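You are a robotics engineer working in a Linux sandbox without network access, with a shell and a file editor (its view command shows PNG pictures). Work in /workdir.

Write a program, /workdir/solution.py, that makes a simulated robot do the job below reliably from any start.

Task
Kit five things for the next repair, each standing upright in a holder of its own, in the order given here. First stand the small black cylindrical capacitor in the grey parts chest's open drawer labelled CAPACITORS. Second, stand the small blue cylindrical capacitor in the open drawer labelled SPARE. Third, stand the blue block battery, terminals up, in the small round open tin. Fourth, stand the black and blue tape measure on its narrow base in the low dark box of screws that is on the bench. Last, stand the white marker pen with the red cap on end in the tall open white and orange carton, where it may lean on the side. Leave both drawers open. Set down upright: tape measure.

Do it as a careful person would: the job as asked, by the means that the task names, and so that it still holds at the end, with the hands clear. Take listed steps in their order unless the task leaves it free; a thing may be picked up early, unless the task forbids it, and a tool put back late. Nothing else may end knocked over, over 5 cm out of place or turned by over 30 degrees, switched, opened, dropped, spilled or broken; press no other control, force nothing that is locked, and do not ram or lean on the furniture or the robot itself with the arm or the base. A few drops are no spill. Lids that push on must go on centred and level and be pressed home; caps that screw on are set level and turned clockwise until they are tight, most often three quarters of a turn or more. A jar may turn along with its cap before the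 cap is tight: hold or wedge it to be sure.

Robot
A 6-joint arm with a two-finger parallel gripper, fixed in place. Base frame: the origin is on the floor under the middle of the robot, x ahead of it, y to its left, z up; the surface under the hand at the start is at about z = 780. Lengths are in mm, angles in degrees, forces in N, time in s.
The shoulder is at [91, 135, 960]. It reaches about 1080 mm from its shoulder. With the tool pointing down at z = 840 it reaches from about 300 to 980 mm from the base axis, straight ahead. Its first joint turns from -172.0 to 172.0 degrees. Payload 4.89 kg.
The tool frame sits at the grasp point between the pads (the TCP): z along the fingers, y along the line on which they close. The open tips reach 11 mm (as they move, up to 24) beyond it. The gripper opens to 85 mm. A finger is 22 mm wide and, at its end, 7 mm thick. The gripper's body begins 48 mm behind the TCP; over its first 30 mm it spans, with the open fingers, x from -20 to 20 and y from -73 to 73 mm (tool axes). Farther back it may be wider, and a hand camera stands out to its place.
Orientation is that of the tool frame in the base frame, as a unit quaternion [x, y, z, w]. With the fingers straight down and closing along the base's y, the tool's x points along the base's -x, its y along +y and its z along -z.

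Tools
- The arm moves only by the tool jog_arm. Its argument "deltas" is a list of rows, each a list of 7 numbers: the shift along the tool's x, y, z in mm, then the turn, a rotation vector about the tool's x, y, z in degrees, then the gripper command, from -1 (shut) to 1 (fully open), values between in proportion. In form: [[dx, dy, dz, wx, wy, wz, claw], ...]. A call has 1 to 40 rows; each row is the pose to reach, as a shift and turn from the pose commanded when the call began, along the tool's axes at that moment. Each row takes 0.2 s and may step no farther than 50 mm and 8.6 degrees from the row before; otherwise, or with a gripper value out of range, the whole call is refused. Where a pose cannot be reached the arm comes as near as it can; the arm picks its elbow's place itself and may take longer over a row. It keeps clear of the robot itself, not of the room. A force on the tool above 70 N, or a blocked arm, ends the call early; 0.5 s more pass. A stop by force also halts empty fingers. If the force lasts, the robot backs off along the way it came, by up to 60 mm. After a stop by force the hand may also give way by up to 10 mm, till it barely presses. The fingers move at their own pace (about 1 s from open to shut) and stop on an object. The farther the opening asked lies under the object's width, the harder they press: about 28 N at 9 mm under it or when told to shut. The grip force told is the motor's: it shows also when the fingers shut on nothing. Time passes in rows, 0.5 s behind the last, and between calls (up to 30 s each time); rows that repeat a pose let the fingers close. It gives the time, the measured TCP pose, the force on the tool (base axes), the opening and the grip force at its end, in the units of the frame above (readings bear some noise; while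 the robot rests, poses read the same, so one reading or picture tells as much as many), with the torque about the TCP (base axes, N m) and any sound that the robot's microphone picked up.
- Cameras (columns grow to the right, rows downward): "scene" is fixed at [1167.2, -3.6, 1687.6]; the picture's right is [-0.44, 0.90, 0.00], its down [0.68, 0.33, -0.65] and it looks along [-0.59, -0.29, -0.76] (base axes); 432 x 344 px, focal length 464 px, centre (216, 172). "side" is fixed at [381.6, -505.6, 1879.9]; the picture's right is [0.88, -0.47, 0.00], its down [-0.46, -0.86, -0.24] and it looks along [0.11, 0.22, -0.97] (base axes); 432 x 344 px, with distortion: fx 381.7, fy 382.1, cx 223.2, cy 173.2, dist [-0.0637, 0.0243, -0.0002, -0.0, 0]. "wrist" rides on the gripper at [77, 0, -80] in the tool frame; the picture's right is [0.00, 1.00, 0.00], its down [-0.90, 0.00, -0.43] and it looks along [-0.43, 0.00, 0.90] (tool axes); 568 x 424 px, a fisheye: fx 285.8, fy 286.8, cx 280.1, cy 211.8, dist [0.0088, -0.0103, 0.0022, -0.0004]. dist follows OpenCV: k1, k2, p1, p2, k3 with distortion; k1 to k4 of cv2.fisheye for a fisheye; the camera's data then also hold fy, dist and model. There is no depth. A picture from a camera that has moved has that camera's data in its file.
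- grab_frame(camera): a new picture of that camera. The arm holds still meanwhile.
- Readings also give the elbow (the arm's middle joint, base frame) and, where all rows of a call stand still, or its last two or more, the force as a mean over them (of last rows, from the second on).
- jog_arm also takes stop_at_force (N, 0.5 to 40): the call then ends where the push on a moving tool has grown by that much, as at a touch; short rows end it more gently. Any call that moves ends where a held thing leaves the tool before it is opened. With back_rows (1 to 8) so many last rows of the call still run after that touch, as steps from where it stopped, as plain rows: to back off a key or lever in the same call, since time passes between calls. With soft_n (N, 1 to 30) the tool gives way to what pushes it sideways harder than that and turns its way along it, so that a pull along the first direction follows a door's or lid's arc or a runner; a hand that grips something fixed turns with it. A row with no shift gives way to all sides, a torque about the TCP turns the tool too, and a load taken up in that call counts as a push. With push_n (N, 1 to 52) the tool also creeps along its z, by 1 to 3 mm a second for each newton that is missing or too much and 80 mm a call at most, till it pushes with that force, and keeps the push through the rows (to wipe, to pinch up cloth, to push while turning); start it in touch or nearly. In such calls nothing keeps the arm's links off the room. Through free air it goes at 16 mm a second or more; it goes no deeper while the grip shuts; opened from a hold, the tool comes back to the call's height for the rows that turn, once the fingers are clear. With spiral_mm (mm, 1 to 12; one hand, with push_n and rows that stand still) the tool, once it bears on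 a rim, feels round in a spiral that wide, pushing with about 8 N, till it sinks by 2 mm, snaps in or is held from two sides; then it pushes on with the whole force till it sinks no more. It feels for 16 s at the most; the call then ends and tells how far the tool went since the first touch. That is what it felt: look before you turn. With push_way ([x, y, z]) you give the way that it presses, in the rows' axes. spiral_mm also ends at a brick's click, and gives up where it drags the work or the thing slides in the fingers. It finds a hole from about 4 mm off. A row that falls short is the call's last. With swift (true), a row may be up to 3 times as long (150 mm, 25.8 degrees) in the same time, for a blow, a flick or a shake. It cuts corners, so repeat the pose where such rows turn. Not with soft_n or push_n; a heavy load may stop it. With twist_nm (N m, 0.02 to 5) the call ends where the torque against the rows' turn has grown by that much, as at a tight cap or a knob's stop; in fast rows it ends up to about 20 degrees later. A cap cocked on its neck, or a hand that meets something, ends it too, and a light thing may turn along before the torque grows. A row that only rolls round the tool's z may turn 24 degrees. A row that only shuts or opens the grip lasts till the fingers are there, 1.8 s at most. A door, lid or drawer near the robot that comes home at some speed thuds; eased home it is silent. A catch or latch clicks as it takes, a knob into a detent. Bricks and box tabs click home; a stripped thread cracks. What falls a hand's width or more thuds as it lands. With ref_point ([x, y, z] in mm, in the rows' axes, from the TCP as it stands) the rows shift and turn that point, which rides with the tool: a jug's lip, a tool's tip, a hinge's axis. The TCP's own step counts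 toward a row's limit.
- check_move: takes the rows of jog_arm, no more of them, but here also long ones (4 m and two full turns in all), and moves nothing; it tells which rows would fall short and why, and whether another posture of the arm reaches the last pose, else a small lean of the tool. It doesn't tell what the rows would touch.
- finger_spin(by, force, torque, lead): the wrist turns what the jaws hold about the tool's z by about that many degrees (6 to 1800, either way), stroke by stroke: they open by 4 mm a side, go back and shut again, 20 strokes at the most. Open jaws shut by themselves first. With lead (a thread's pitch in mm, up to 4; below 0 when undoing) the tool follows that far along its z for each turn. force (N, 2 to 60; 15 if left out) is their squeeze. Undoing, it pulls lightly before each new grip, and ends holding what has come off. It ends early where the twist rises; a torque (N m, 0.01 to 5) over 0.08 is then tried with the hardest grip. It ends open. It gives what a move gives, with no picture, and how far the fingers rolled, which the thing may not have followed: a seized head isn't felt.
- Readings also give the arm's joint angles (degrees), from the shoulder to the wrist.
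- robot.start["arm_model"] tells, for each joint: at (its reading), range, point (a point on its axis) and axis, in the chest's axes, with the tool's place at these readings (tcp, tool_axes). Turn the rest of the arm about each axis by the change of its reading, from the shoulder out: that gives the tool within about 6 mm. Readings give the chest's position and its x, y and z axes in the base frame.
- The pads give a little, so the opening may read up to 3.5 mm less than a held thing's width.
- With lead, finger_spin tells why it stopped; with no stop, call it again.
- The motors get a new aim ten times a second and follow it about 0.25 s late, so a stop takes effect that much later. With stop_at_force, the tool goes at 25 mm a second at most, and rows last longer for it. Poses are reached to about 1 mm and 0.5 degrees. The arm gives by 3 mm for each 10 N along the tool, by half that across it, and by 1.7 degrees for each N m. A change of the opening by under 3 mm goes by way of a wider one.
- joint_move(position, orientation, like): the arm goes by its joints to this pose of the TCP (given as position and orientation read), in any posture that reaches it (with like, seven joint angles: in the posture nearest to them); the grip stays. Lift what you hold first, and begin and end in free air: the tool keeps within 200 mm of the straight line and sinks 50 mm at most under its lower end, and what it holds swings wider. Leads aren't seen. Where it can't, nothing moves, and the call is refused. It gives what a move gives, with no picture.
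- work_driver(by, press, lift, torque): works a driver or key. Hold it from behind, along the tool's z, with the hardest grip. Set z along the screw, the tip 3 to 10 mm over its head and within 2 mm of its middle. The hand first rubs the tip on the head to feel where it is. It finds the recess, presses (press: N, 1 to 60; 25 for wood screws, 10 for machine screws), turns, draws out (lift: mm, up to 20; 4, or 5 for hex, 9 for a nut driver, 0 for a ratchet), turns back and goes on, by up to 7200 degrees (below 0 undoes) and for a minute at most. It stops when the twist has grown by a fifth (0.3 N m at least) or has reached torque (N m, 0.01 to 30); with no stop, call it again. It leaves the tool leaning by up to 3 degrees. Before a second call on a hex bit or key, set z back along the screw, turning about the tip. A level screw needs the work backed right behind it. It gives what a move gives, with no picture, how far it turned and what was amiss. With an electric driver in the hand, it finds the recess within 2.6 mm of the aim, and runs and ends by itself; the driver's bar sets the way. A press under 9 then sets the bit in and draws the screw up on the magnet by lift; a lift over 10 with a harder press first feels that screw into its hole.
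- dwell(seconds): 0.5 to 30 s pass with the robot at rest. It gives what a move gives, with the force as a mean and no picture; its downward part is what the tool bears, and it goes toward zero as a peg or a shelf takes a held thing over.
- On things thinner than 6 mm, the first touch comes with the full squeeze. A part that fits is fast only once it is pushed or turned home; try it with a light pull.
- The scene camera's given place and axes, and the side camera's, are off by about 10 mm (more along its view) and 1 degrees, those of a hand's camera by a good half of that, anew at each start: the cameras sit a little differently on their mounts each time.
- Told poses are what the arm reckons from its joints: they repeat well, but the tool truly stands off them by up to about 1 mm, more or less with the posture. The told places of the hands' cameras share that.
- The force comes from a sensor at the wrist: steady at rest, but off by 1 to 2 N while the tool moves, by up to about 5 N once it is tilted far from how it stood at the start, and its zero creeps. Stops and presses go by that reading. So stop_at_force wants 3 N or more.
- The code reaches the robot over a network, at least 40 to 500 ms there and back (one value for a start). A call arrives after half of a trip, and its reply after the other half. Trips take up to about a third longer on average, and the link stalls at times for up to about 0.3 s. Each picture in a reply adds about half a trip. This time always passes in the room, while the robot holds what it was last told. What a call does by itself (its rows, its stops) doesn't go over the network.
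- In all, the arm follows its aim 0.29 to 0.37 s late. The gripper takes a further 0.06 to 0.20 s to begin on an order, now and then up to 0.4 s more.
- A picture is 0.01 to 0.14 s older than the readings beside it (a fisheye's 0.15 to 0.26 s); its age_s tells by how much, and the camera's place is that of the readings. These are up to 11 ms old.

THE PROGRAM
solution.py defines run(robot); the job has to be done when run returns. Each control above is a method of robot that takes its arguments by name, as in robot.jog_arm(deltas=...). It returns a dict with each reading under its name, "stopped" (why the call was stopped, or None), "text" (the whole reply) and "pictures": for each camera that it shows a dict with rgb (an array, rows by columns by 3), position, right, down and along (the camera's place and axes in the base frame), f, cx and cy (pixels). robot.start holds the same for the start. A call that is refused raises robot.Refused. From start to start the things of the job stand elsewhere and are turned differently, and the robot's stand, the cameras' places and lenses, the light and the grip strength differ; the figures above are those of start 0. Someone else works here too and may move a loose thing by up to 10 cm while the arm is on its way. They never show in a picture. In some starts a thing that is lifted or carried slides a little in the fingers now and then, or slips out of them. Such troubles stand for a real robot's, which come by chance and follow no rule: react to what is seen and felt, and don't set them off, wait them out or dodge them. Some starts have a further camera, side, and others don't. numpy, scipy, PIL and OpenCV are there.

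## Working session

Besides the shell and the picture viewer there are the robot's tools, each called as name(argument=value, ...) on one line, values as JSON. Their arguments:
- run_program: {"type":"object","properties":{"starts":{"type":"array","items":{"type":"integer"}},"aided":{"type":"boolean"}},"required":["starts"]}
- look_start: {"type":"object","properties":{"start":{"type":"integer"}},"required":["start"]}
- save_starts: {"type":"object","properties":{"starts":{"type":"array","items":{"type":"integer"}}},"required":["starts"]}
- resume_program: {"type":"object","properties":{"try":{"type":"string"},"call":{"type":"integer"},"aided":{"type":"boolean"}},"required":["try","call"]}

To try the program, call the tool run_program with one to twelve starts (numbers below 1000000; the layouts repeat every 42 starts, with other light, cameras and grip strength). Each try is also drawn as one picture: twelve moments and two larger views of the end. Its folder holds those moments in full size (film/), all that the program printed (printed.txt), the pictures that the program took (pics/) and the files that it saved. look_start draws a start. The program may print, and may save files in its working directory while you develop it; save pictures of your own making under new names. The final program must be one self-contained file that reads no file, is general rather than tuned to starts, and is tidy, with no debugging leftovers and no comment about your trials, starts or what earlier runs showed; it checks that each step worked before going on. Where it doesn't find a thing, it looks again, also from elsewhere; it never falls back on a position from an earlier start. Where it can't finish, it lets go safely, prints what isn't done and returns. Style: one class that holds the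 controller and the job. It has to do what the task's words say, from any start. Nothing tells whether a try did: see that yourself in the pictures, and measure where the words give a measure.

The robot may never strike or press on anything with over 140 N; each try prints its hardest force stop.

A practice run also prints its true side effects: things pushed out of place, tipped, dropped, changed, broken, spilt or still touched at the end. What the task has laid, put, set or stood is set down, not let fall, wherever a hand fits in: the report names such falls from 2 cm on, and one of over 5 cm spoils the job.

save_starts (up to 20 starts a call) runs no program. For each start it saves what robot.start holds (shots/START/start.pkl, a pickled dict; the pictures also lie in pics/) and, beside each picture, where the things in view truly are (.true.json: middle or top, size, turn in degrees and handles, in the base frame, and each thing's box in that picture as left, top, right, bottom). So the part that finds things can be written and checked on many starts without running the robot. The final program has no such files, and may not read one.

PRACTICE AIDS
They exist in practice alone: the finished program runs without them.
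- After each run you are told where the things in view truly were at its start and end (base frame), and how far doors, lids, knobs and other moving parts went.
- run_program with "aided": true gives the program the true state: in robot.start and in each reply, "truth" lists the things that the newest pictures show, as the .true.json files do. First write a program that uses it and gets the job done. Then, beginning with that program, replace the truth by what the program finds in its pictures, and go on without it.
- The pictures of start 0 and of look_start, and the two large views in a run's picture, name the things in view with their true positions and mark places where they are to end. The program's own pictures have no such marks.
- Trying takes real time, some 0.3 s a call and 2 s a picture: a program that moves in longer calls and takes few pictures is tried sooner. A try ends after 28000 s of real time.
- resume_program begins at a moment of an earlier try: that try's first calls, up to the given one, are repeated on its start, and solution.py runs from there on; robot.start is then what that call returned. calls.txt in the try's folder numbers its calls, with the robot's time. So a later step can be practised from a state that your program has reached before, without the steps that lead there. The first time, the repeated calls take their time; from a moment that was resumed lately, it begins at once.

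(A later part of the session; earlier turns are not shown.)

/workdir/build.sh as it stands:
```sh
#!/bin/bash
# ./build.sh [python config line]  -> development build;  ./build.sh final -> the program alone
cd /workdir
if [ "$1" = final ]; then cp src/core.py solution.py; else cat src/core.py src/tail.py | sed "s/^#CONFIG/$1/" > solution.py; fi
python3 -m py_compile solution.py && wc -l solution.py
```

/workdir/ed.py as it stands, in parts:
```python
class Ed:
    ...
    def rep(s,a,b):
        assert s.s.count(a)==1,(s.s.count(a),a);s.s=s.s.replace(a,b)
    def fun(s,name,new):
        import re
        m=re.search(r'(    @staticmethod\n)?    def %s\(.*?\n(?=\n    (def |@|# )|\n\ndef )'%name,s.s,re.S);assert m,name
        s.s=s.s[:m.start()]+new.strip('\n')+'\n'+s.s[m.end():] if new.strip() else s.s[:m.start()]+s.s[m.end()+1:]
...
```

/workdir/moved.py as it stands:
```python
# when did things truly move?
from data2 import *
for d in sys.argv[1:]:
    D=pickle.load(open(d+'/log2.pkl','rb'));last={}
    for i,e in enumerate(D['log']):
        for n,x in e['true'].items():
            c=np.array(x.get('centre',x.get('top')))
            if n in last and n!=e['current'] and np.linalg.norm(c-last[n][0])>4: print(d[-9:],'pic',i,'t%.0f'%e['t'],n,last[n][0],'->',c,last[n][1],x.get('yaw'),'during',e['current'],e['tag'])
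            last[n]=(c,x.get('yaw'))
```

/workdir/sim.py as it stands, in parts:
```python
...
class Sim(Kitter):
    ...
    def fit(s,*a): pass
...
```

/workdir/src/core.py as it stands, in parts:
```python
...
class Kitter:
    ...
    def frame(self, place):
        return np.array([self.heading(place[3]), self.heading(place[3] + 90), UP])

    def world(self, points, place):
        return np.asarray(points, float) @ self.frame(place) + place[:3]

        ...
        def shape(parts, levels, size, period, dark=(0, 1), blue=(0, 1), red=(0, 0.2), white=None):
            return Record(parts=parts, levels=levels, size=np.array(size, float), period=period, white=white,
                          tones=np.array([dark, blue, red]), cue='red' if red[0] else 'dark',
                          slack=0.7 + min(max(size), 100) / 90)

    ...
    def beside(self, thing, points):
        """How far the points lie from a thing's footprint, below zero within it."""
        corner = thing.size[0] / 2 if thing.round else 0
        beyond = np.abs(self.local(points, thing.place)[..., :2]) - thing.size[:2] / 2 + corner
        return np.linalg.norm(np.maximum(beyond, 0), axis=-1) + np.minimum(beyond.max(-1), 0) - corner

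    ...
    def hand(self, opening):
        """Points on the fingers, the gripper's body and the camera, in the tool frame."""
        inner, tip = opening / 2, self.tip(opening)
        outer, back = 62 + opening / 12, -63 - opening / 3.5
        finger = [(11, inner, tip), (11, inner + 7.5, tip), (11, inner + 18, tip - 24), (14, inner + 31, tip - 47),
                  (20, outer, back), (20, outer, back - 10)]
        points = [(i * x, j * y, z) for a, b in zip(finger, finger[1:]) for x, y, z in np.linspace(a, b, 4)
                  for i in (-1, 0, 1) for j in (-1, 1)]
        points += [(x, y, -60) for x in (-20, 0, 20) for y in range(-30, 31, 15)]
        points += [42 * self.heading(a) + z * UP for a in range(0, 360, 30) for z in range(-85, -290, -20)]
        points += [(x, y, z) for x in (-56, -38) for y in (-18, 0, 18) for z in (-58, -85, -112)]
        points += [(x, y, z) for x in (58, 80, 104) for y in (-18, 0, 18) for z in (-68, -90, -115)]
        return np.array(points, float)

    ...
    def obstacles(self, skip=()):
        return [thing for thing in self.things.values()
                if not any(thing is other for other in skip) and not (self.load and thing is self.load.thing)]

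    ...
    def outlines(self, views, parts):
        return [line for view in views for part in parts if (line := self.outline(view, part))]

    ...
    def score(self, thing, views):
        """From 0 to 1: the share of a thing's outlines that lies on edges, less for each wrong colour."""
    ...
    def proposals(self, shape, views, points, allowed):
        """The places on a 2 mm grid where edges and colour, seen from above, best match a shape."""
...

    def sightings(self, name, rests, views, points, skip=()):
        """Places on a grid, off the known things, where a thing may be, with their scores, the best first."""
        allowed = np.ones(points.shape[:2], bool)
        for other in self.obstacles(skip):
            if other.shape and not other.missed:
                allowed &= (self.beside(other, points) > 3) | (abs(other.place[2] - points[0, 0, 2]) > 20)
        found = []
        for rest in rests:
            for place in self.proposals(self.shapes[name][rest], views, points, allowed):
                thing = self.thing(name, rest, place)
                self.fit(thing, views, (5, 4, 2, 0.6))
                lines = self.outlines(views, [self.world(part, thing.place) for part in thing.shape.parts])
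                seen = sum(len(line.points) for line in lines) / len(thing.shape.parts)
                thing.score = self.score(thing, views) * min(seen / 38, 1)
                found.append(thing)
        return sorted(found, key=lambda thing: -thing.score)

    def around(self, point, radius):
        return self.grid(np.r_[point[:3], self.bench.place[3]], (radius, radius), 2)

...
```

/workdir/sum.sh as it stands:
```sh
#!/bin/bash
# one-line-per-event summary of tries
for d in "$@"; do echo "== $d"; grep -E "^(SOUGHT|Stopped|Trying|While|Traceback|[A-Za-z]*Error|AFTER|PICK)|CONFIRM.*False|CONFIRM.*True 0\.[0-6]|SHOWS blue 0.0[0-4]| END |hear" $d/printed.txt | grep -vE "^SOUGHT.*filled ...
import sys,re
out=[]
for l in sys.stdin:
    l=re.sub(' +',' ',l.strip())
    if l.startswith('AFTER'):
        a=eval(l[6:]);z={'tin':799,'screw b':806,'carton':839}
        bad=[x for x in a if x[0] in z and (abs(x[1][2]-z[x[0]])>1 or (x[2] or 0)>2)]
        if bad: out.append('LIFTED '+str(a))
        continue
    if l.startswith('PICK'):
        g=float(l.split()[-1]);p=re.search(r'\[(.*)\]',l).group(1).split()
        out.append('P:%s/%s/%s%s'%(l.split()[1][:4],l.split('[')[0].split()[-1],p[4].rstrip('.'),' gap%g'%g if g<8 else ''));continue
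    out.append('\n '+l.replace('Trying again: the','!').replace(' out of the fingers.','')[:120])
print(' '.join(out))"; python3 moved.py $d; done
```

```bash
cd /workdir && ./sum.sh runs/023_start* | cut -c1-170 | head -150
```

```text
== runs/023_start130
P:blac/up/0 P:blue/up/0 P:batt/up/0 P:batt/up/0 P:tape/up/0 
 SHOWS blue 0.035 P:mark/side/-45
== runs/023_start131
P:blac/up/15 P:blue/up/15 P:batt/up/0 P:tape/up/0 P:mark/side/0 P:mark/side/-45
== runs/023_start132
P:blac/up/5 P:blue/up/5 
 ! blue capacitor slipped 
 SOUGHT blue capacitor up [ 473.2 -396.8 780. -45.5] 0.97 ERR [-1.8 0.2] 0.0 tilt 0 [475.0, -397.0, 798.0] P:blue/up/5 P:batt/up/0 P:tape/up/0 P:mark/side/-45
== runs/023_start133
P:blac/up/0 
 CONFIRM black capacitor False 0.79 by [0. 0. 0.] ERR [-0.5 -1.1] 0.0 tilt 0 
 ! black capacitor is not where it was. 
 SOUGHT black capacitor up [ 413.7 -148.5 780. -45.5] 0.97 ERR [-0.3 -0.5] 0.0 tilt 0 [414.0, -148.0, 798.0] P:blac/up/0 P:blue/up/0 P:batt/up/0 gap6 P:tape/up/0 P:mark/s
== runs/023_start134
P:blac/up/5 P:blue/up/5 P:batt/up/0 
 SOUGHT screw box up [ 618.6 -261.7 780. 23.4] 0.91 ERR [-2.4 -1.7] -0.6 tilt 0 [621.0, -260.0, 806.0] 
 ! screw box seemed to have moved. 
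 SOUGHT battery up [ 468.3 -128.3 780. 109.2] 0.94 ERR [-0.7 -0.3] 1.2 tilt 0 [469.0, -128.0, 804.0] P:batt/up/0 P:batt/up/0 P:tape/up/0 
 SHOWS blue 0.036 P:mark/side/0 P:mark/side/-45
_start134 pic 18 t113 screw box [ 523. -257.  806.] -> [ 621. -260.  806.] 19.0 24.0 during blue capacitor pick
== runs/023_start135
P:blac/up/5 P:blue/up/5 P:batt/up/0 P:tape/up/0 P:mark/side/-45 
 CONFIRM marker False 0.00 by [0. 0. 0.] ERR [-70.5 -28.8] 3.7 tilt 18 
 ! marker is not where it was. 
 SOUGHT marker side [ 624.6 -111.4 780. 77.2] 0.90 ERR [-1.4 -0.4] 0.2 tilt 18 [626.0, -111.0, 789.0] P:mark/side/-45
== runs/023_start136
P:blac/up/5 P:blue/up/5 P:batt/up/0 P:tape/up/0 P:mark/side/0 P:mark/side/-45
== runs/023_start137

 SOUGHT black capacitor up [ 382. -170.1 780. -45.5] 0.99 ERR [ 0. -0.1] 0.0 tilt 0 [382.0, -170.0, 798.0] P:blac/up/0 
 ! black capacitor slipped 
 END black capacitor side 1 0.59 
 END black capacitor side -1 0.70 
 SOUGHT black capacitor side [ 392.2 -150.9 780. 61.3] 1.00 ERR [-1.8 -4.9] -88.7 tilt 90 [394.0, -146.0, 788.0] P:blac/side/-52 
 t160.7 move move [ 404.1 -173.2 874. 61.5 -52.4 0.1] off [16. 65.2 7. ] F [0.0, 1.2, -1.0] w 0.0 stopped in row 9: the h 
 ! black capacitor slipped 
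 END black capacitor side 1 0.65 
 END black capacitor side -1 0.51 
 SOUGHT black capacitor side [ 414.8 -103.9 780. 243.7] 1.00 ERR [1.8 4.1] 89.7 tilt 90 [413.0, -108.0, 788.0] 
 END blue capacitor side 1 0.65 
 END blue capacitor side -1 0.86 
 SOUGHT blue capacitor side [ 509.7 -224.5 780. -0.4] 0.64 ERR [ 190.7 -196.5] 49.6 tilt 90 [319.0, -28.0, 8.0] P:blac/side/-52 
 SOUGHT black capacitor up [ 399.4 -220.8 780. -45.5] 1.00 ERR [ 0.4 -0.8] 0.0 tilt 0 [399.0, -220.0, 798.0] P:blac/up/0 P:blue/side/0 gap-0.1 
 CONFIRM blue capacitor False 0.35 by [0. 0. 0.] ERR [ 190.7 -196.5] 49.6 tilt 90 
 ! blue capacitor is not where it was. 
 END blue capacitor side 1 0.68 
 END blue capacitor side -1 0.91 
 SOUGHT blue capacitor side [ 504.6 -220.1 780. -43.2] 0.62 ERR [ 185.6 -192.1] 6.8 tilt 90 [319.0, -28.0, 8.0] P:blue/side/30 gap2.7 
 CONFIRM blue capacitor False 0.42 by [0. 0. 0.] ERR [ 185.6 -192.1] 6.8 tilt 90 
 ! blue capacitor is not where it was. 
 SOUGHT blue capacitor up [ 503.9 -212.3 780. -45.5] 0.68 ERR [ 184.9 -184.3] 0.0 tilt 90 [319.0, -28.0, 8.0] P:blue/up/0 gap2.2 
 CONFIRM blue capacitor False 0.57 by [0. 0. 0.] ERR [ 184.9 -184.3] 0.0 tilt 90 
 ! blue capacitor is not where it was. 
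 SOUGHT blue capacitor up [ 499.5 -217.9 780. -45.5] 0.76 ERR [ 180.5 -189.9] 0.0 tilt 90 [319.0, -28.0, 8.0] P:blue/up/0 gap3.3 
 CONFIRM blue capacitor False 0.53 by [0. 0. 0.] ERR [ 180.5 -189.9] 0.0 tilt 90 
 ! blue capacitor is not where it was. 
 SOUGHT blue capacitor up [ 503.2 -214.5 780. -45.5] 0.67 ERR [ 184.2 -186.5] 0.0 tilt 90 [319.0, -28.0, 8.0] P:blue/up/0 gap3.3 
 CONFIRM blue capacitor False 0.63 by [0. 0. 0.] ERR [ 184.2 -186.5] 0.0 tilt 90 
 ! blue capacitor is not where it was. 
 SOUGHT blue capacitor up [ 504.1 -212.1 780. -45.5] 0.67 ERR [ 185.1 -184.1] 0.0 tilt 90 [319.0, -28.0, 8.0] P:blue/up/0 gap2.2 
 CONFIRM blue capacitor True 0.67 by [6. 2.2 0. ] ERR [ 191.1 -181.9] 0.0 tilt 90 
 CONFIRM blue capacitor True 0.61 by [-1.4 -0.4 0. ] ERR [ 189.7 -182.3] 0.0 tilt 90 
 Trying again: something is in the way of the fingers. 
 SOUGHT blue capacitor up [ 504.3 -212.7 780. -45.5] 0.63 ERR [ 185.3 -184.7] 0.0 tilt 90 [319.0, -28.0, 8.0] P:blue/up/0 gap2.5 
 CONFIRM blue capacitor False 0.52 by [0. 0. 0.] ERR [ 185.3 -184.7] 0.0 tilt 90 
 ! blue capacitor is not where it was. 
 SOUGHT blue capacitor up [ 502.3 -215.2 780. -45.5] 0.72 ERR [ 183.3 -187.2] 0.0 tilt 90 [319.0, -28.0, 8.0] P:blue/up/0 gap3.1 
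 CONFIRM blue capacitor False 0.61 by [0. 0. 0.] ERR [ 183.3 -187.2] 0.0 tilt 90 
 ! blue capacitor is not where it was. 
 SOUGHT blue capacitor up [ 504.1 -212.2 780. -45.5] 0.67 ERR [ 185.1 -184.2] 0.0 tilt 90 [319.0, -28.0, 8.0] P:blue/up/0 gap2.2 
 CONFIRM blue capacitor False 0.55 by [0. 0. 0.] ERR [ 185.1 -184.2] 0.0 tilt 90 
 ! blue capacitor is not where it was. 
 SOUGHT blue capacitor up [ 504.4 -212.7 780. -45.5] 0.61 ERR [ 185.4 -184.7] 0.0 tilt 90 [319.0, -28.0, 8.0] P:blue/up/0 gap2.4 
 CONFIRM blue capacitor True 0.67 by [6. 2.8 0. ] ERR [ 191.4 -181.9] 0.0 tilt 90 
 CONFIRM blue capacitor True 0.62 by [-2. -0.4 0. ] ERR [ 189.4 -182.3] 0.0 tilt 90 
 Trying again: something is in the way of the fingers. 
 SOUGHT blue capacitor up [ 504.5 -213.6 780. -45.5] 0.66 ERR [ 185.5 -185.6] 0.0 tilt 90 [319.0, -28.0, 8.0] P:blue/up/0 gap3 
 CONFIRM blue capacitor False 0.53 by [0. 0. 0.] ERR [ 185.5 -185.6] 0.0 tilt 90 
 ! blue capacitor is not where it was. 
 SOUGHT blue capacitor up [ 504.1 -212.2 780. -45.5] 0.65 ERR [ 185.1 -184.2] 0.0 tilt 90 [319.0, -28.0, 8.0] P:blue/up/0 gap2.3 
 CONFIRM blue capacitor True 0.59 by [-2.6 2. 0. ] ERR [ 182.5 -182.2] 0.0 tilt 90 
 CONFIRM blue capacitor True 0.54 by [ 1.1 -1.5 0. ] ERR [ 183.6 -183.7] 0.0 tilt 90 
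 Trying again: something is in the way of the fingers. 
 SOUGHT blue capacitor up [ 500.5 -217. 780. -45.5] 0.65 ERR [ 181.5 -189. ] 0.0 tilt 90 [319.0, -28.0, 8.0] P:blue/up/0 gap3.2 
 CONFIRM blue capacitor False 0.57 by [0. 0. 0.] ERR [ 181.5 -189. ] 0.0 tilt 90 
 ! blue capacitor is not where it was. 
 SOUGHT blue capacitor up [ 503.9 -212.6 780. -45.5] 0.69 ERR [ 184.9 -184.6] 0.0 tilt 90 [319.0, -28.0, 8.0] P:blue/up/0 gap2.4 
 CONFIRM blue capacitor False 0.57 by [0. 0. 0.] ERR [ 184.9 -184.6] 0.0 tilt 90 
 ! blue capacitor is not where it was. 
 SOUGHT blue capacitor up [ 504.1 -212.3 780. -45.5] 0.69 ERR [ 185.1 -184.3] 0.0 tilt 90 [319.0, -28.0, 8.0] P:blue/up/0 gap2.3 
 CONFIRM blue capacitor True 0.65 by [6. 2.2 0. ] ERR [ 191.1 -182.1] 0.0 tilt 90 
 CONFIRM blue capacitor True 0.61 by [-3.4 -0.4 0. ] ERR [ 187.7 -182.5] 0.0 tilt 90 
 Trying again: something is in the way of the fingers. 
 SOUGHT blue capacitor up [ 504.6 -212.9 780. -45.5] 0.61 ERR [ 185.6 -184.9] 0.0 tilt 90 [319.0, -28.0, 8.0] P:blue/up/0 gap2.4 
 CONFIRM blue capacitor True 0.68 by [6. 2.9 0. ] ERR [ 191.6 -182.1] 0.0 tilt 90 
 CONFIRM blue capacitor True 0.64 by [5. 1.2 0. ] ERR [ 196.6 -180.8] 0.0 tilt 90 
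 Trying again: something is in the way of the fingers. 
 SOUGHT blue capacitor up [ 504.2 -212.1 780. -45.5] 0.68 ERR [ 185.2 -184.1] 0.0 tilt 90 [319.0, -28.0, 8.0] P:blue/up/0 gap2.1 
 CONFIRM blue capacitor False 0.57 by [0. 0. 0.] ERR [ 185.2 -184.1] 0.0 tilt 90 
 ! blue capacitor is not where it was. 
 SOUGHT blue capacitor up [ 503.9 -212. 780. -45.5] 0.69 ERR [ 184.9 -184. ] 0.0 tilt 90 [319.0, -28.0, 8.0] P:blue/up/0 gap1.9 
 CONFIRM blue capacitor True 0.68 by [6. 2.1 0. ] ERR [ 190.9 -181.9] 0.0 tilt 90 
 CONFIRM blue capacitor True 0.63 by [-1.4 -0.2 0. ] ERR [ 189.5 -182.1] 0.0 tilt 90 
 Trying again: something is in the way of the fingers. 
 SOUGHT blue capacitor up [ 504.4 -212.3 780. -45.5] 0.69 ERR [ 185.4 -184.3] 0.0 tilt 90 [319.0, -28.0, 8.0] P:blue/up/0 gap2.1 
 CONFIRM blue capacitor False 0.54 by [0. 0. 0.] ERR [ 185.4 -184.3] 0.0 tilt 90 
 ! blue capacitor is not where it was. 
 SOUGHT blue capacitor up [ 504.4 -212. 780. -45.5] 0.67 ERR [ 185.4 -184. ] 0.0 tilt 90 [319.0, -28.0, 8.0] P:blue/up/0 gap1.9 
 CONFIRM blue capacitor True 0.68 by [6. 2.2 0. ] ERR [ 191.4 -181.7] 0.0 tilt 90 
 CONFIRM blue capacitor True 0.63 by [-2. -0.4 0. ] ERR [ 189.4 -182.1] 0.0 tilt 90 
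 Trying again: something is in the way of the fingers. 
 Traceback (most recent call last): 
 RuntimeError: the blue capacitor would not go in 
 Stopped: the blue capacitor would not go in. Not done: blue capacitor in SPARE; battery in tin; tape measure in screw bo
_start137 pic 29 t167 blue capacitor [ 397. -108.  798.] -> [319. -28.   8.] 91.0 130.0 during black capacitor look_round
== runs/023_start138
P:blac/up/5 P:blue/up/5 P:batt/up/0 P:tape/up/0 
 SOUGHT carton up [ 585.6 -289.2 780. -22.5] 0.94 ERR [ 0.6 -1.2] 0.5 tilt 0 [585.0, -288.0, 839.0] 
 ! carton seemed to have moved. P:mark/side/-45
_start138 pic 29 t229 carton [ 635. -288.  839.] -> [ 585. -288.  839.] -29.0 -23.0 during tape measure pick
== runs/023_start139
P:blac/up/15 P:blue/up/15 P:batt/up/0 P:tape/up/0 P:mark/side/-45 
 t296.3 move move [ 789.7 41.2 942.2 -126.5 -44.7 -0. ] off [ -69.8 113.3 -124. ] F [-1.6, 2.2, -2.5] w 0.0 stopped in ro 
 ! marker slipped 
 SOUGHT marker side [833.8 117.6 780. 54.4] 0.92 ERR [-0.2 0.6] 0.4 tilt 54 [834.0, 117.0, 788.0] P:mark/side/-45
== runs/023_start140
P:blac/up/5 P:blue/up/5 P:batt/up/0 P:tape/up/0 
 ! tape measure slipped 
 SOUGHT tape measure up [ 564.3 -217.2 780. 109.7] 0.88 ERR [0.3 0.8] 4.7 tilt 1 [564.0, -218.0, 813.0] P:tape/up/0 P:mark/side/0 
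 CONFIRM marker True 0.55 by [ 0. 0.4 -0.1] ERR [-1.3 -1.1] -0.2 tilt 0 P:mark/side/-45
== runs/023_start141
P:blac/up/15 P:blue/up/15 P:batt/up/0 P:tape/up/0 
 SHOWS blue 0.045 P:mark/side/-45
```

```bash
cd /workdir && grep -v '^$' runs/023_start137/printed.txt | awk '/^THING/{print} /^SOUGHT black/{f=1} f{print}' | cut -c1-230 | sed -n 1,95p
```

```text
THING chest [ 716.9 -696.7  780.   -44.6] 0.00 
THING SPARE [ 559.1 -672.7  780.   -44.6] 0.00 ERR [ 0.1 -0.7] 0.4 tilt None
THING ('SPARE', 'wall', 0) [ 517.8 -632.   780.   -44.6] 0.00 
THING ('SPARE', 'wall', -43) [ 528.9 -703.3  780.   -44.6] 0.00 
THING ('SPARE', 'wall', 43) [ 589.3 -642.1  780.   -44.6] 0.00 
THING CAPACITORS [ 693.8 -537.7  780.   -44.6] 0.00 ERR [ 0.8 -0.7] 0.4 tilt None
THING ('CAPACITORS', 'wall', 0) [ 652.5 -496.9  780.   -44.6] 0.00 
THING ('CAPACITORS', 'wall', -43) [ 663.6 -568.3  780.   -44.6] 0.00 
THING ('CAPACITORS', 'wall', 43) [ 724.  -507.1  780.   -44.6] 0.00 
THING ('back of the bench', -1) [  217.8 -1159.5   780.    -44.6] 0.00 
THING ('back of the bench', 1) [1173.3 -191.7  780.   -44.6] 0.00 
THING tin [ 252.7 -282.8  780.   -45.5] 0.99 ERR [ 0.7 -0.8] 0.0 tilt 0
THING marker [760.  104.3 780.   27.6] 0.96 ERR [-1.   1.3] -0.4 tilt 0
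THING black capacitor [ 381.3 -170.2  780.   -45.5] 0.96 ERR [-0.7 -0.2] 0.0 tilt 0
THING carton [ 681.4 -142.3  780.   -47.5] 0.94 ERR [-0.6  1.7] 0.5 tilt 0
THING screw box [ 585.8 -185.1  780.   -49.8] 0.92 ERR [-0.2 -1.1] -0.8 tilt 0
THING battery [ 507.6 -216.6  780.   -45.5] 0.90 ERR [-0.4 -0.6] 1.5 tilt 0
THING tape measure [582.   53.8 780.   29.4] 0.88 ERR [-1.  -2.2] 6.4 tilt 1
THING blue capacitor [ 397.3 -108.8  780.   -45.5] 0.97 ERR [ 0.3 -0.8] 0.0 tilt 0
SOUGHT black capacitor up [ 382.  -170.1  780.   -45.5] 0.99 ERR [ 0.  -0.1] 0.0 tilt 0 [382.0, -170.0, 798.0]
PICK black capacitor up [ 382.  -170.1  809.5  -45.5    0.     0. ] 36.0 gap 14.1
    t88.3 move move [ 382.1 -170.1  949.2  -45.6   -0.    -0.1] off [ 0.   0.  -0.1] F [0.2, -0.3, 0.9] w 36.9  
  PIC 20 pick
  WATCH tin 1.00 black_c 0.99 blue_ca 0.53
  SEE black capacitor 1 up [ 382. -170.  -46.] 0.99 | up [ 386. -117.  -46.] 0.54 | side [ 379. -170.  -32.] 0.54
  BEST black capacitor up [ 382. -170.  -46.] 0.99 old 0.95
  CONFIRM black capacitor True 0.99 by [-0.4  0.   0. ] ERR [-0.4 -0.1] 0.0 tilt 0
    t90.2 move move [ 381.9 -170.1  949.1  -45.4   -0.    -0.1] off [ 0.2  0.  -0. ] F [0.4, -0.6, 0.3] w 36.9  
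    t94.6 pick creep [ 381.8 -170.   859.3  -45.3    0.    -0.1] off [-0.1  0.2 -0.2] F [0.4, 0.2, 0.6] w 36.9  
    t96.0 move move [ 381.7 -169.8  859.2  -45.3    0.    -0.1] off [-0.1  0.1 -0.1] F [0.7, 0.2, 0.6] w 36.9  
  PIC 21 pick
  WATCH tin 1.00 black_c 0.98 blue_ca 1.00
  SEE black capacitor 1 up [ 382. -170.  -46.] 0.99 | side [ 381. -171.  -37.] 0.67 | side [ 381. -177.    6.] 0.58
  BEST black capacitor up [ 382. -170.  -46.] 0.99 old 0.95
  CONFIRM black capacitor True 0.99 by [ 0.2 -0.2  0. ] ERR [-0.1 -0.4] 0.0 tilt 0
    t97.9 move move [ 381.7 -170.   859.1  -45.4    0.    -0.1] off [-0.1  0.3 -0.1] F [0.5, -0.2, 0.7] w 36.9  
    t100.8 pick creep [ 381.7 -170.2  809.8  -45.6    0.1   -0.1] off [-0.1 -0.1  0.3] F [1.0, -0.2, 0.3] w 36.9  
    t102.6 pick set_grip [ 381.6 -170.2  809.9  -45.7    0.1   -0.1] off [-0.  -0.1  0.1] F [1.1, -0.6, 0.6] w 15.6  
    t104.7 move move [ 381.7 -170.2  835.1  -45.7    0.1   -0. ] off [0.  0.  0.2] F [0.4, 0.1, 0.0] w 15.6  
    t107.4 move move [ 417.  -224.1  868.1  -45.8   -0.    -0.1] off [-270.9  307.8 -134.8] F [0.5, -0.5, -0.5] w 0.0 stopped in row 10: the held thing left the tool; t 
Trying again: the black capacitor slipped out of the fingers.
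    t109.4 stow creep [ 416.4 -223.4  898.   -45.8   -0.1   -0.1] off [-0.6  0.8 -0.1] F [-0.2, 0.0, -0.2] w 0.0  
    t114.5 look_round peer [ 383.5 -261.1  953.2   47.8    5.6   -0.1] off [-0.1  0.3 -0.1] F [0.2, -0.4, 0.4] w 85.2  
  PIC 22 look_round
  WATCH tin 0.98 black_c 0.00 battery 0.82 blue_ca 0.69
    t119.0 look_round peer [ 383.3 -187.3  953.4  -47.2    5.6    0. ] off [0.  0.3 0.1] F [0.3, -0.6, -0.1] w 85.2  
  PIC 23 look_round
  WATCH tin 1.00 black_c 0.00 battery 0.94 blue_ca 0.56
    t123.5 look_round peer [ 456.5 -193.6  953.4 -142.1    5.6    0. ] off [-0.2 -0.   0. ] F [0.6, -0.5, 0.6] w 85.2  
  PIC 24 look_round
  WATCH tin 1.00 black_c 0.01 battery 0.93 blue_ca 0.69
  SEE black capacitor 3 side [ 392. -151.   60.] 1.00 | up [ 390. -156.  -46.] 0.68 | up [ 613. -244.  -46.] 0.67
  BEST black capacitor side [ 392. -151.   60.] 1.00 old 0.00
    t126.8 look_round peer [ 456.   -37.8  938.7 -119.5   14.4    0. ] off [-0.1 -0.   0.1] F [0.4, 0.1, -0.5] w 85.2  
  PIC 25 look_round
  WATCH black_c 0.95 screw_b 0.98 blue_ca 0.83
    t130.7 look_round peer [285.1 -83.8 938.9 -33.   14.4   0. ] off [6.3 2.7 0.3] F [-0.6, -0.1, -0.5] w 85.2  
    t134.9 look_round peer [ 328.  -264.   938.8   60.3   14.4   -0.1] off [ 0.5 -0.2  0.1] F [0.9, 0.6, 0.2] w 85.2  
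  PIC 26 look_round
  WATCH tin 0.94 black_c 1.00 blue_ca 0.74
  SEE black capacitor 2 side [ 392. -151.   61.] 1.00 | up [ 389. -157.  -46.] 0.75 | up [ 396. -144.  -46.] 0.69
  BEST black capacitor side [ 392. -151.   61.] 1.00 old 0.00
  END black capacitor side 1 0.59
  END black capacitor side -1 0.70
SOUGHT black capacitor side [ 392.2 -150.9  780.    61.3] 1.00 ERR [-1.8 -4.9] -88.7 tilt 90 [394.0, -146.0, 788.0]
PICK black capacitor side [ 400.2 -136.2  805.7   61.3  -52.     0. ] 36.0 gap 17.4
    t139.1 move move [ 400.3 -136.2  950.4   61.5  -51.9   -0.1] off [ 0.  -0.1 -0.3] F [0.2, 0.4, -0.7] w 36.9  
  PIC 27 pick
  WATCH tin 1.00 black_c 0.95 blue_ca 0.72
  SEE black capacitor 1 side [ 393. -151.   60.] 0.94 | up [ 391. -153.  -46.] 0.81 | up [ 395. -146.  -46.] 0.73
  BEST black capacitor side [ 393. -151.   60.] 0.94 old 0.00
  CONFIRM black capacitor True 0.94 by [ 0.4  0.4 -1.5] ERR [-1.5 -4.5] 89.9 tilt 90
    t141.0 move move [ 400.7 -136.3  950.2   59.9  -51.9   -0. ] off [-0.3 -0.2 -0.1] F [-0.1, 1.5, -1.1] w 36.9  
    t145.6 pick creep [ 400.4 -136.4  855.8   59.9  -51.9   -0. ] off [-0.2 -0.2  0. ] F [0.2, 1.6, -0.4] w 36.9  
    t147.1 move move [ 400.3 -136.5  855.8   59.9  -51.9   -0.1] off [-0.1 -0.1  0. ] F [0.6, 1.4, -0.5] w 36.9  
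  PIC 28 pick
  WATCH tin 1.00 black_c 0.94 battery 0.96
  SEE black capacitor 1 up [ 398. -108.  -46.] 0.95 | side [ 393. -150.   62.] 0.91 | up [ 392. -152.  -46.] 0.81
  BEST black capacitor up [ 398. -108.  -46.] 0.95 old 0.49
  CONFIRM black capacitor True 0.91 by [0.4 0.4 1.5] ERR [-1.1 -4.1] -88.7 tilt 90
    t149.1 move move [ 401.1 -135.7  855.8   61.3  -52.3    0.1] off [ 0.3 -0.   0. ] F [0.0, 1.1, -0.1] w 36.9  
    t152.4 pick creep [ 400.9 -135.9  807.5   61.7  -52.4    0.1] off [-0.2 -0.2  1.8] F [-0.6, 1.3, 0.7] w 36.9 stopped in row 11: the force on the tool changed b 
    t153.9 move move [ 401.  -135.9  808.8   61.5  -52.4    0.2] off [ 0.1  0.  -0.2] F [-0.1, 1.6, -0.8] w 36.9  
    t155.9 pick set_grip [ 401.  -135.9  809.1   61.5  -52.4    0.2] off [0.  0.  0.3] F [-0.1, 1.5, 1.5] w 15.6  
    t158.0 move move [ 400.8 -135.7  834.1   61.5  -52.4    0.2] off [-0.2  0.1  0. ] F [1.1, 1.2, -1.3] w 15.6  
    t160.7 move move [ 404.1 -173.2  874.    61.5  -52.4    0.1] off [16.  65.2  7. ] F [0.0, 1.2, -1.0] w 0.0 stopped in row 9: the held thing left the tool; th ['heard: thud, thud']
Trying again: the black capacitor slipped out of the fingers.
    t162.8 stow creep [ 403.9 -172.1  903.6   61.5  -52.3    0. ] off [-0.2  1.1 -0.4] F [0.3, 1.5, -1.8] w 0.0  
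    t166.8 look_round peer [ 364.4 -225.9  953.1   50.8    5.6    0. ] off [-0.2  0.8 -0.3] F [0.1, 0.3, 0.2] w 85.2  
  PIC 29 look_round
  WATCH black_c 0.00 blue_ca 0.00!
    t171.3 look_round peer [ 360.5 -152.7  953.   -44.3    5.7    0.1] off [ 0.1  0.3 -0.3] F [-0.2, -0.8, -0.2] w 85.2  
  PIC 30 look_round
  WATCH tin 0.99 black_c 0.00 battery 0.93 tape_me 0.88 blue_ca 0.23!
    t175.8 look_round peer [ 433.9 -155.   953.1 -139.1    5.6    0. ] off [-0.2  0.3 -0.3] F [-0.4, 0.1, -0.8] w 85.2  
```

```bash
cd /workdir && python3 data2.py runs/023_start137 2 1.0 27-30 && cat sim.py | head -80
```

```text
# the planning alone, on true layouts with random shifts and falls
from data2 import *
import json,time,collections
K0,L0=load('runs/018_start28')
NAMES={'block battery':'battery','small tin':'tin','tape measure':'tape measure','box of wood screws':'screw box','marker pen':'marker','light bulb box':'carton'}
def layout(s):
    d=json.load(open(f'shots/{s}/pics/000_scene.true.json'))['things'];out={}
    caps=[x for x in d if x['name']=='capacitor']
    if len(caps)<2: return None
    out['black capacitor'],out['blue capacitor']=caps
    for x in d:
        if x['name'] in NAMES and x['centre'][2]<900: out[NAMES[x['name']]]=x
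        if 'drawer' in x['name'] and 'top' in x: out[x['name'].split()[0].upper()]=x
    return out if len(out)==10 else None
class Sim(Kitter):
    def __init__(s,start,lay):
        super().__init__(Record(start=start));s.events=[];s.far=0
        pts=np.array([x['centre'][:2] for x in lay.values() if 'centre' in x]);c=np.mean([lay[n]['top'][:2] for n in ('SPARE','CAPACITORS')],0)
        ref=np.array([661.5,-639.5]);b=K0.bench
        s.bench=Record(**vars(b));s.bench.place=b.place+np.r_[c-ref,0,0]
        room=np.zeros(b.room.shape,np.uint8);room[3:-3,3:-28]=1
        s.bench.room=4*cv2.distanceTransform(np.pad(room,1),cv2.DIST_L2,5)[1:-1,1:-1]
        for n,(r,p,z) in L0[-1]['things'].items():
            if not r: s.things[n]=s.fixture(p+np.r_[c-ref,0,0],z)
        if np.linalg.norm(s.things['SPARE'].place[:2]-lay['SPARE']['top'][:2])>20: print('swapped drawers')
        for n,x in lay.items():
            if 'centre' in x: s.things[n]=s.thing(n,'side' if n=='marker' else 'up',[*x['centre'][:2],780,x['yaw']])
        s.reading=dict(s.reading)
    def send(s,poses,**k):
        s.pose=np.array(poses[-1],float)
        if not s.reaches(s.pose): s.far+=1;s.events.append('FAR:'+sys._getframe(2).f_code.co_name+'/'+sys._getframe(3).f_code.co_name)
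        return True
    def look(s): return None
    def seek(s,t): t.missed=False;return True
    def confirm(s,t,v): return True
    def fit(s,*a): pass
    def stands_in_drawer(s,t): return True
    def stands_in_holder(s,t,h): s.things[h.name]=s.thing(h.name,'filled',h.place);return True
    def pick(s,t,g):
        s.events.append('%s/%s/%d'%(t.name[:4],t.rest,g.tilt));s.reading['opening']=g.width;super().pick(t,g)
    def creep(s,z,step=5,force=6):
        if step<2: s.pose=s.at_height(s.pose,z+8);return True
        s.pose=s.at_height(s.pose,z);return False
def gap(k,t):
    def rim(t): return k.world(k.rod(t.size[0]/2,0) if t.round else np.vstack([np.linspace(a,b,12) for a in k.block(*t.size[:2],0) for b in k.block(*t.size[:2],0)]),t.place)
    return min(min(k.beside(o,rim(t)).min(),k.beside(t,rim(o)).min()) for o in k.things.values() if o.shape and o is not t)
def trial(s,mode,seed):
    lay=layout(s)
    if not lay: return None
    k=Sim(pickle.load(open(f'shots/{s}/start.pkl','rb')),lay);rng=np.random.default_rng(seed*100+s);note=''
    loose=[n for st in STEPS for n in st if n not in ('SPARE','CAPACITORS')]
    while mode:
        n=rng.choice(loose if mode=='move' else [a for a,b in STEPS]);old=k.things[n]
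        rest=old.rest if mode=='move' else rng.choice([r for r,sh in k.shapes[n].items() if sh.levels])
        t=k.things[n]=k.thing(n,rest,old.place+np.r_[(rng.uniform(30,100) if mode=='move' else rng.uniform(0,300))*k.heading(rng.uniform(0,360)),0 if mode=='move' else rng.uniform(0,360)])
        d,a,_=k.local(t.place[:3],k.bench.place)
        if gap(k,t)>(10 if mode=='move' else 3) and abs(d)<165 and -k.bench.length/2+30<a<k.bench.length/2-150: note='%s %s gap %.0f r %.0f'%(n,rest,gap(k,t),np.linalg.norm(t.place[:2]));break
        k.things[n]=old
    if not mode: note='min gap %.0f'%min(gap(k,k.things[n]) for n in loose)
    try:
        for a,b in STEPS: k.stow(k.things[a],k.things[b]);del k.things[a]
        res='ok'
    except RuntimeError as e: res='FAIL '+str(e)
    return k,res,note
if __name__=='__main__':
    mode=sys.argv[1].strip('-');C=collections.Counter()
    for seed in range(*map(int,sys.argv[2].split('-'))):
        for s in range(40):
            r=trial(s,mode,seed)
            if not r: continue
            k,res,note=r;C[res]+=1
            if res!='ok' or k.far or not mode: print(seed,s,res,'|',note,'|',' '.join(k.events)[:150],flush=True)
    print(C)
```

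View /workdir/v/a.png

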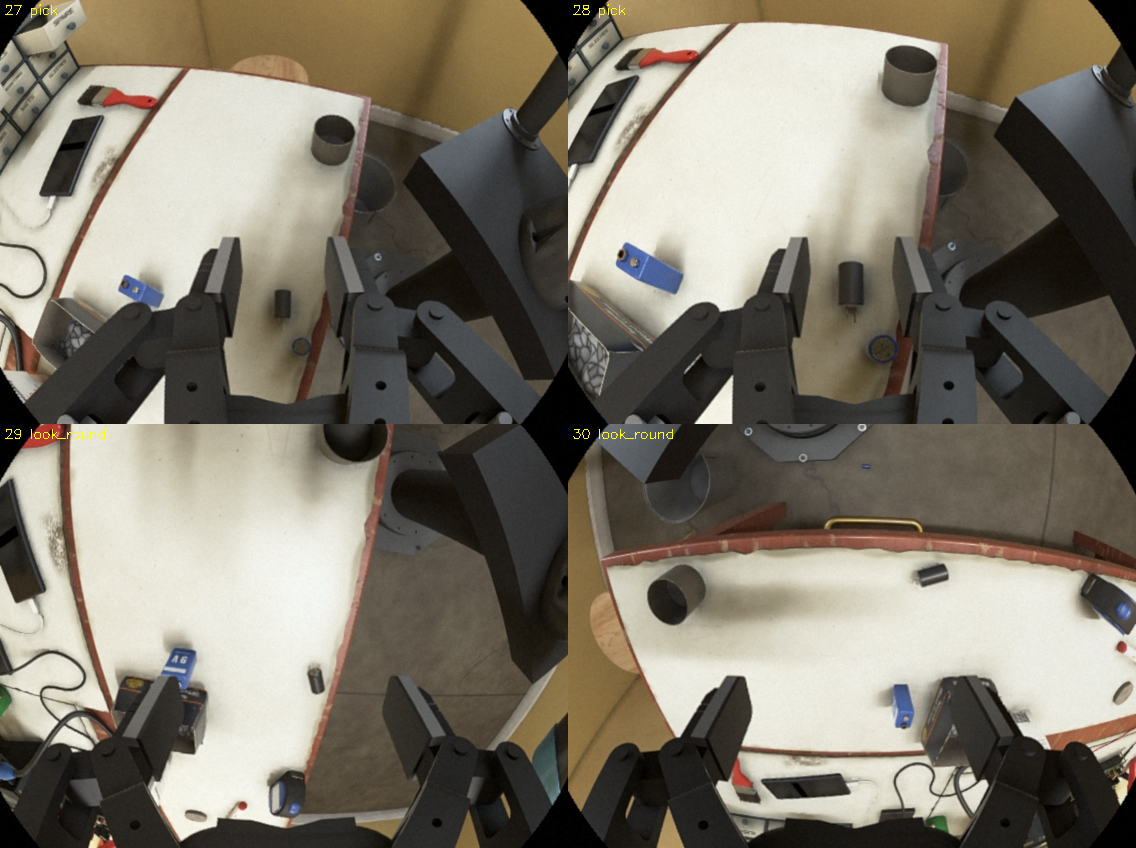

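```bash
cd /workdir && cat ed.py && python3 - <<'E'
from ed import Ed
with Ed() as e:
    e.rep('''        """Points on the fingers, the gripper's body and the camera, in the tool frame."""''',
          '''        """Points on and between the fingers, on the gripper's body and on the camera, in the tool frame."""''')
    e.rep('''        finger = [(11, inner, tip), (11, inner + 7.5, tip), (11, inner + 18, tip - 24), (14, inner + 31, tip - 47),
                  (20, outer, back), (20, outer, back - 10)]
        points = [(i * x, j * y, z) for a, b in zip(finger, finger[1:]) for x, y, z in np.linspace(a, b, 4)
                  for i in (-1, 0, 1) for j in (-1, 1)]
''','''        finger = [(11, inner + 7.5, tip), (11, inner + 18, tip - 24), (14, inner + 31, tip - 47), (20, outer, back),
                  (20, outer, back - 10)]
        points = [(i * x, j * y, z) for a, b in zip(finger, finger[1:]) for x, y, z in np.linspace(a, b, 4)
                  for i in (-1, 1) for j in np.linspace(-1, 1, 9)]
        points += [(0, j * y, z) for _, y, z in finger for j in np.linspace(-1, 1, 5)]
''')
    e.fun('sightings','''    def sightings(self, name, rests, views, points, skip=()):
        """Places on a grid, off the known things, where a thing may be, with their scores, the best first."""
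        known = [other for other in self.obstacles(skip)
                 if other.shape and not other.missed and abs(other.place[2] - points[0, 0, 2]) < 20]

        def vacant(spots):
            return np.all([np.ones(spots.shape[:-1])] + [self.beside(other, spots) > 3 for other in known], axis=0)

        found = []
        for rest in rests:
            for place in self.proposals(self.shapes[name][rest], views, points, vacant(points)):
                thing = self.thing(name, rest, place)
                self.fit(thing, views, (5, 4, 2, 0.6))
                lines = self.outlines(views, [self.world(part, thing.place) for part in thing.shape.parts])
                seen = sum(len(line.points) for line in lines) / len(thing.shape.parts)
                thing.score = self.score(thing, views) * min(seen / 38, 1) * vacant(thing.place[:3])
                found.append(thing)
        return sorted(found, key=lambda thing: -thing.score)
''')
E
./build.sh; (python3 sim.py move 0-5 | tail -8) & (python3 sim.py fall 0-10 | tail -22); wait
```

```text
class Ed:
    def __init__(s,f='/workdir/src/core.py'): s.f=f;s.s=open(f).read()
    def rep(s,a,b):
        assert s.s.count(a)==1,(s.s.count(a),a);s.s=s.s.replace(a,b)
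    def fun(s,name,new):
        import re
        m=re.search(r'(    @staticmethod\n)?    def %s\(.*?\n(?=\n    (def |@|# )|\n\ndef )'%name,s.s,re.S);assert m,name
        s.s=s.s[:m.start()]+new.strip('\n')+'\n'+s.s[m.end():] if new.strip() else s.s[:m.start()]+s.s[m.end()+1:]
    def __enter__(s): return s
    def __exit__(s,*a):
        if a[0] is None: open(s.f,'w').write(s.s)
1320 solution.py
0 21 ok | battery up gap 37 r 545 | blac/up/5 blue/up/5 batt/up/0 tape/up/0 mark/side/-45 FAR:travel/pick FAR:pick/pick
1 21 ok | screw box up gap 47 r 544 | blac/up/5 blue/up/5 batt/up/0 tape/up/0 mark/side/-45 FAR:travel/pick FAR:pick/pick
2 21 ok | tin up gap 21 r 467 | blac/up/5 blue/up/5 batt/up/0 tape/up/0 mark/side/-45 FAR:travel/pick FAR:pick/pick
3 21 ok | screw box up gap 45 r 523 | blac/up/5 blue/up/5 batt/up/0 tape/up/0 mark/side/-45 FAR:travel/pick FAR:pick/pick
4 21 ok | blue capacitor up gap 49 r 544 | blac/up/5 blue/up/5 batt/up/0 tape/up/0 mark/side/-45 FAR:travel/pick FAR:pick/pick
Counter({'ok': 200})
Still running in the background as job /tmp/bash_jobs.1000/124ebca3cd85 (pid 8237).
```

```bash
tail -23 /tmp/bash_jobs.1000/124ebca3cd85/stdout | cut -c1-220
```

```text
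0 21 ok | battery up gap 37 r 545 | blac/up/5 blue/up/5 batt/up/0 tape/up/0 mark/side/-45 FAR:travel/pick FAR:pick/pick
1 21 ok | screw box up gap 47 r 544 | blac/up/5 blue/up/5 batt/up/0 tape/up/0 mark/side/-45 FAR:travel/pick FAR:pick/pick
2 21 ok | tin up gap 21 r 467 | blac/up/5 blue/up/5 batt/up/0 tape/up/0 mark/side/-45 FAR:travel/pick FAR:pick/pick
3 21 ok | screw box up gap 45 r 523 | blac/up/5 blue/up/5 batt/up/0 tape/up/0 mark/side/-45 FAR:travel/pick FAR:pick/pick
4 21 ok | blue capacitor up gap 49 r 544 | blac/up/5 blue/up/5 batt/up/0 tape/up/0 mark/side/-45 FAR:travel/pick FAR:pick/pick
Counter({'ok': 200})
0 21 ok | tape measure up gap 28 r 736 | blac/up/5 blue/up/5 batt/up/0 tape/up/0 mark/side/-45 FAR:travel/pick FAR:pick/pick
0 37 FAIL the hand has no room at the black capacitor | black capacitor side gap 16 r 704 | 
1 21 ok | blue capacitor side gap 138 r 667 | blac/up/5 blue/side/-52 blue/up/5 batt/up/0 tape/up/0 mark/side/-45 FAR:travel/pick FAR:pick/pick
2 21 ok | blue capacitor up gap 113 r 657 | blac/up/5 blue/up/5 batt/up/0 tape/up/0 mark/side/-45 FAR:travel/pick FAR:pick/pick
3 21 ok | tape measure up gap 147 r 961 | blac/up/5 blue/up/5 batt/up/0 tape/up/15 tape/up/0 mark/side/-45 FAR:travel/pick FAR:pick/pick
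4 1 ok | battery side gap 4 r 444 | blac/up/0 blue/up/0 batt/side/-52 FAR:pick/pick FAR:pick/pick batt/up/0 tape/up/0 mark/side/0 mark/side/-45
4 21 ok | black capacitor up gap 25 r 614 | blac/up/5 blue/up/5 batt/up/0 tape/up/0 mark/side/-45 FAR:travel/pick FAR:pick/pick
4 26 FAIL the hand has no room at the black capacitor | black capacitor side gap 4 r 706 | 
6 21 ok | blue capacitor side gap 98 r 711 | blac/up/5 blue/side/0 blue/side/-52 blue/up/5 batt/up/0 tape/up/0 mark/side/-45 FAR:travel/pick FAR:pick/pick
7 21 ok | battery side gap 55 r 573 | blac/up/5 blue/up/5 batt/side/-52 batt/up/0 tape/up/0 mark/side/-45 FAR:travel/pick FAR:pick/pick
7 32 FAIL the hand has no room at the black capacitor | black capacitor side gap 19 r 573 | 
8 2 FAIL the hand has no room at the blue capacitor | blue capacitor side gap 16 r 494 | blac/up/5
8 21 ok | black capacitor side gap 23 r 594 | blac/side/-52 blac/up/5 blue/up/5 batt/up/0 tape/up/0 mark/side/-45 FAR:travel/pick FAR:pick/pick
9 8 ok | tape measure side gap 4 r 728 | blac/up/5 blue/up/5 batt/up/0 tape/side/-15 tape/side/-52 FAR:lower/put_down tape/up/0 mark/side/0 mark/side/-38
9 10 FAIL the hand has no room at the blue capacitor | blue capacitor side gap 17 r 562 | blac/up/5
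9 21 ok | blue capacitor up gap 14 r 538 | blac/up/5 blue/up/5 batt/up/0 tape/up/0 mark/side/-45 FAR:travel/pick FAR:pick/pick
Counter({'ok': 395, 'FAIL the hand has no room at the black capacitor': 3, 'FAIL the hand has no room at the blue capacitor': 2})
```

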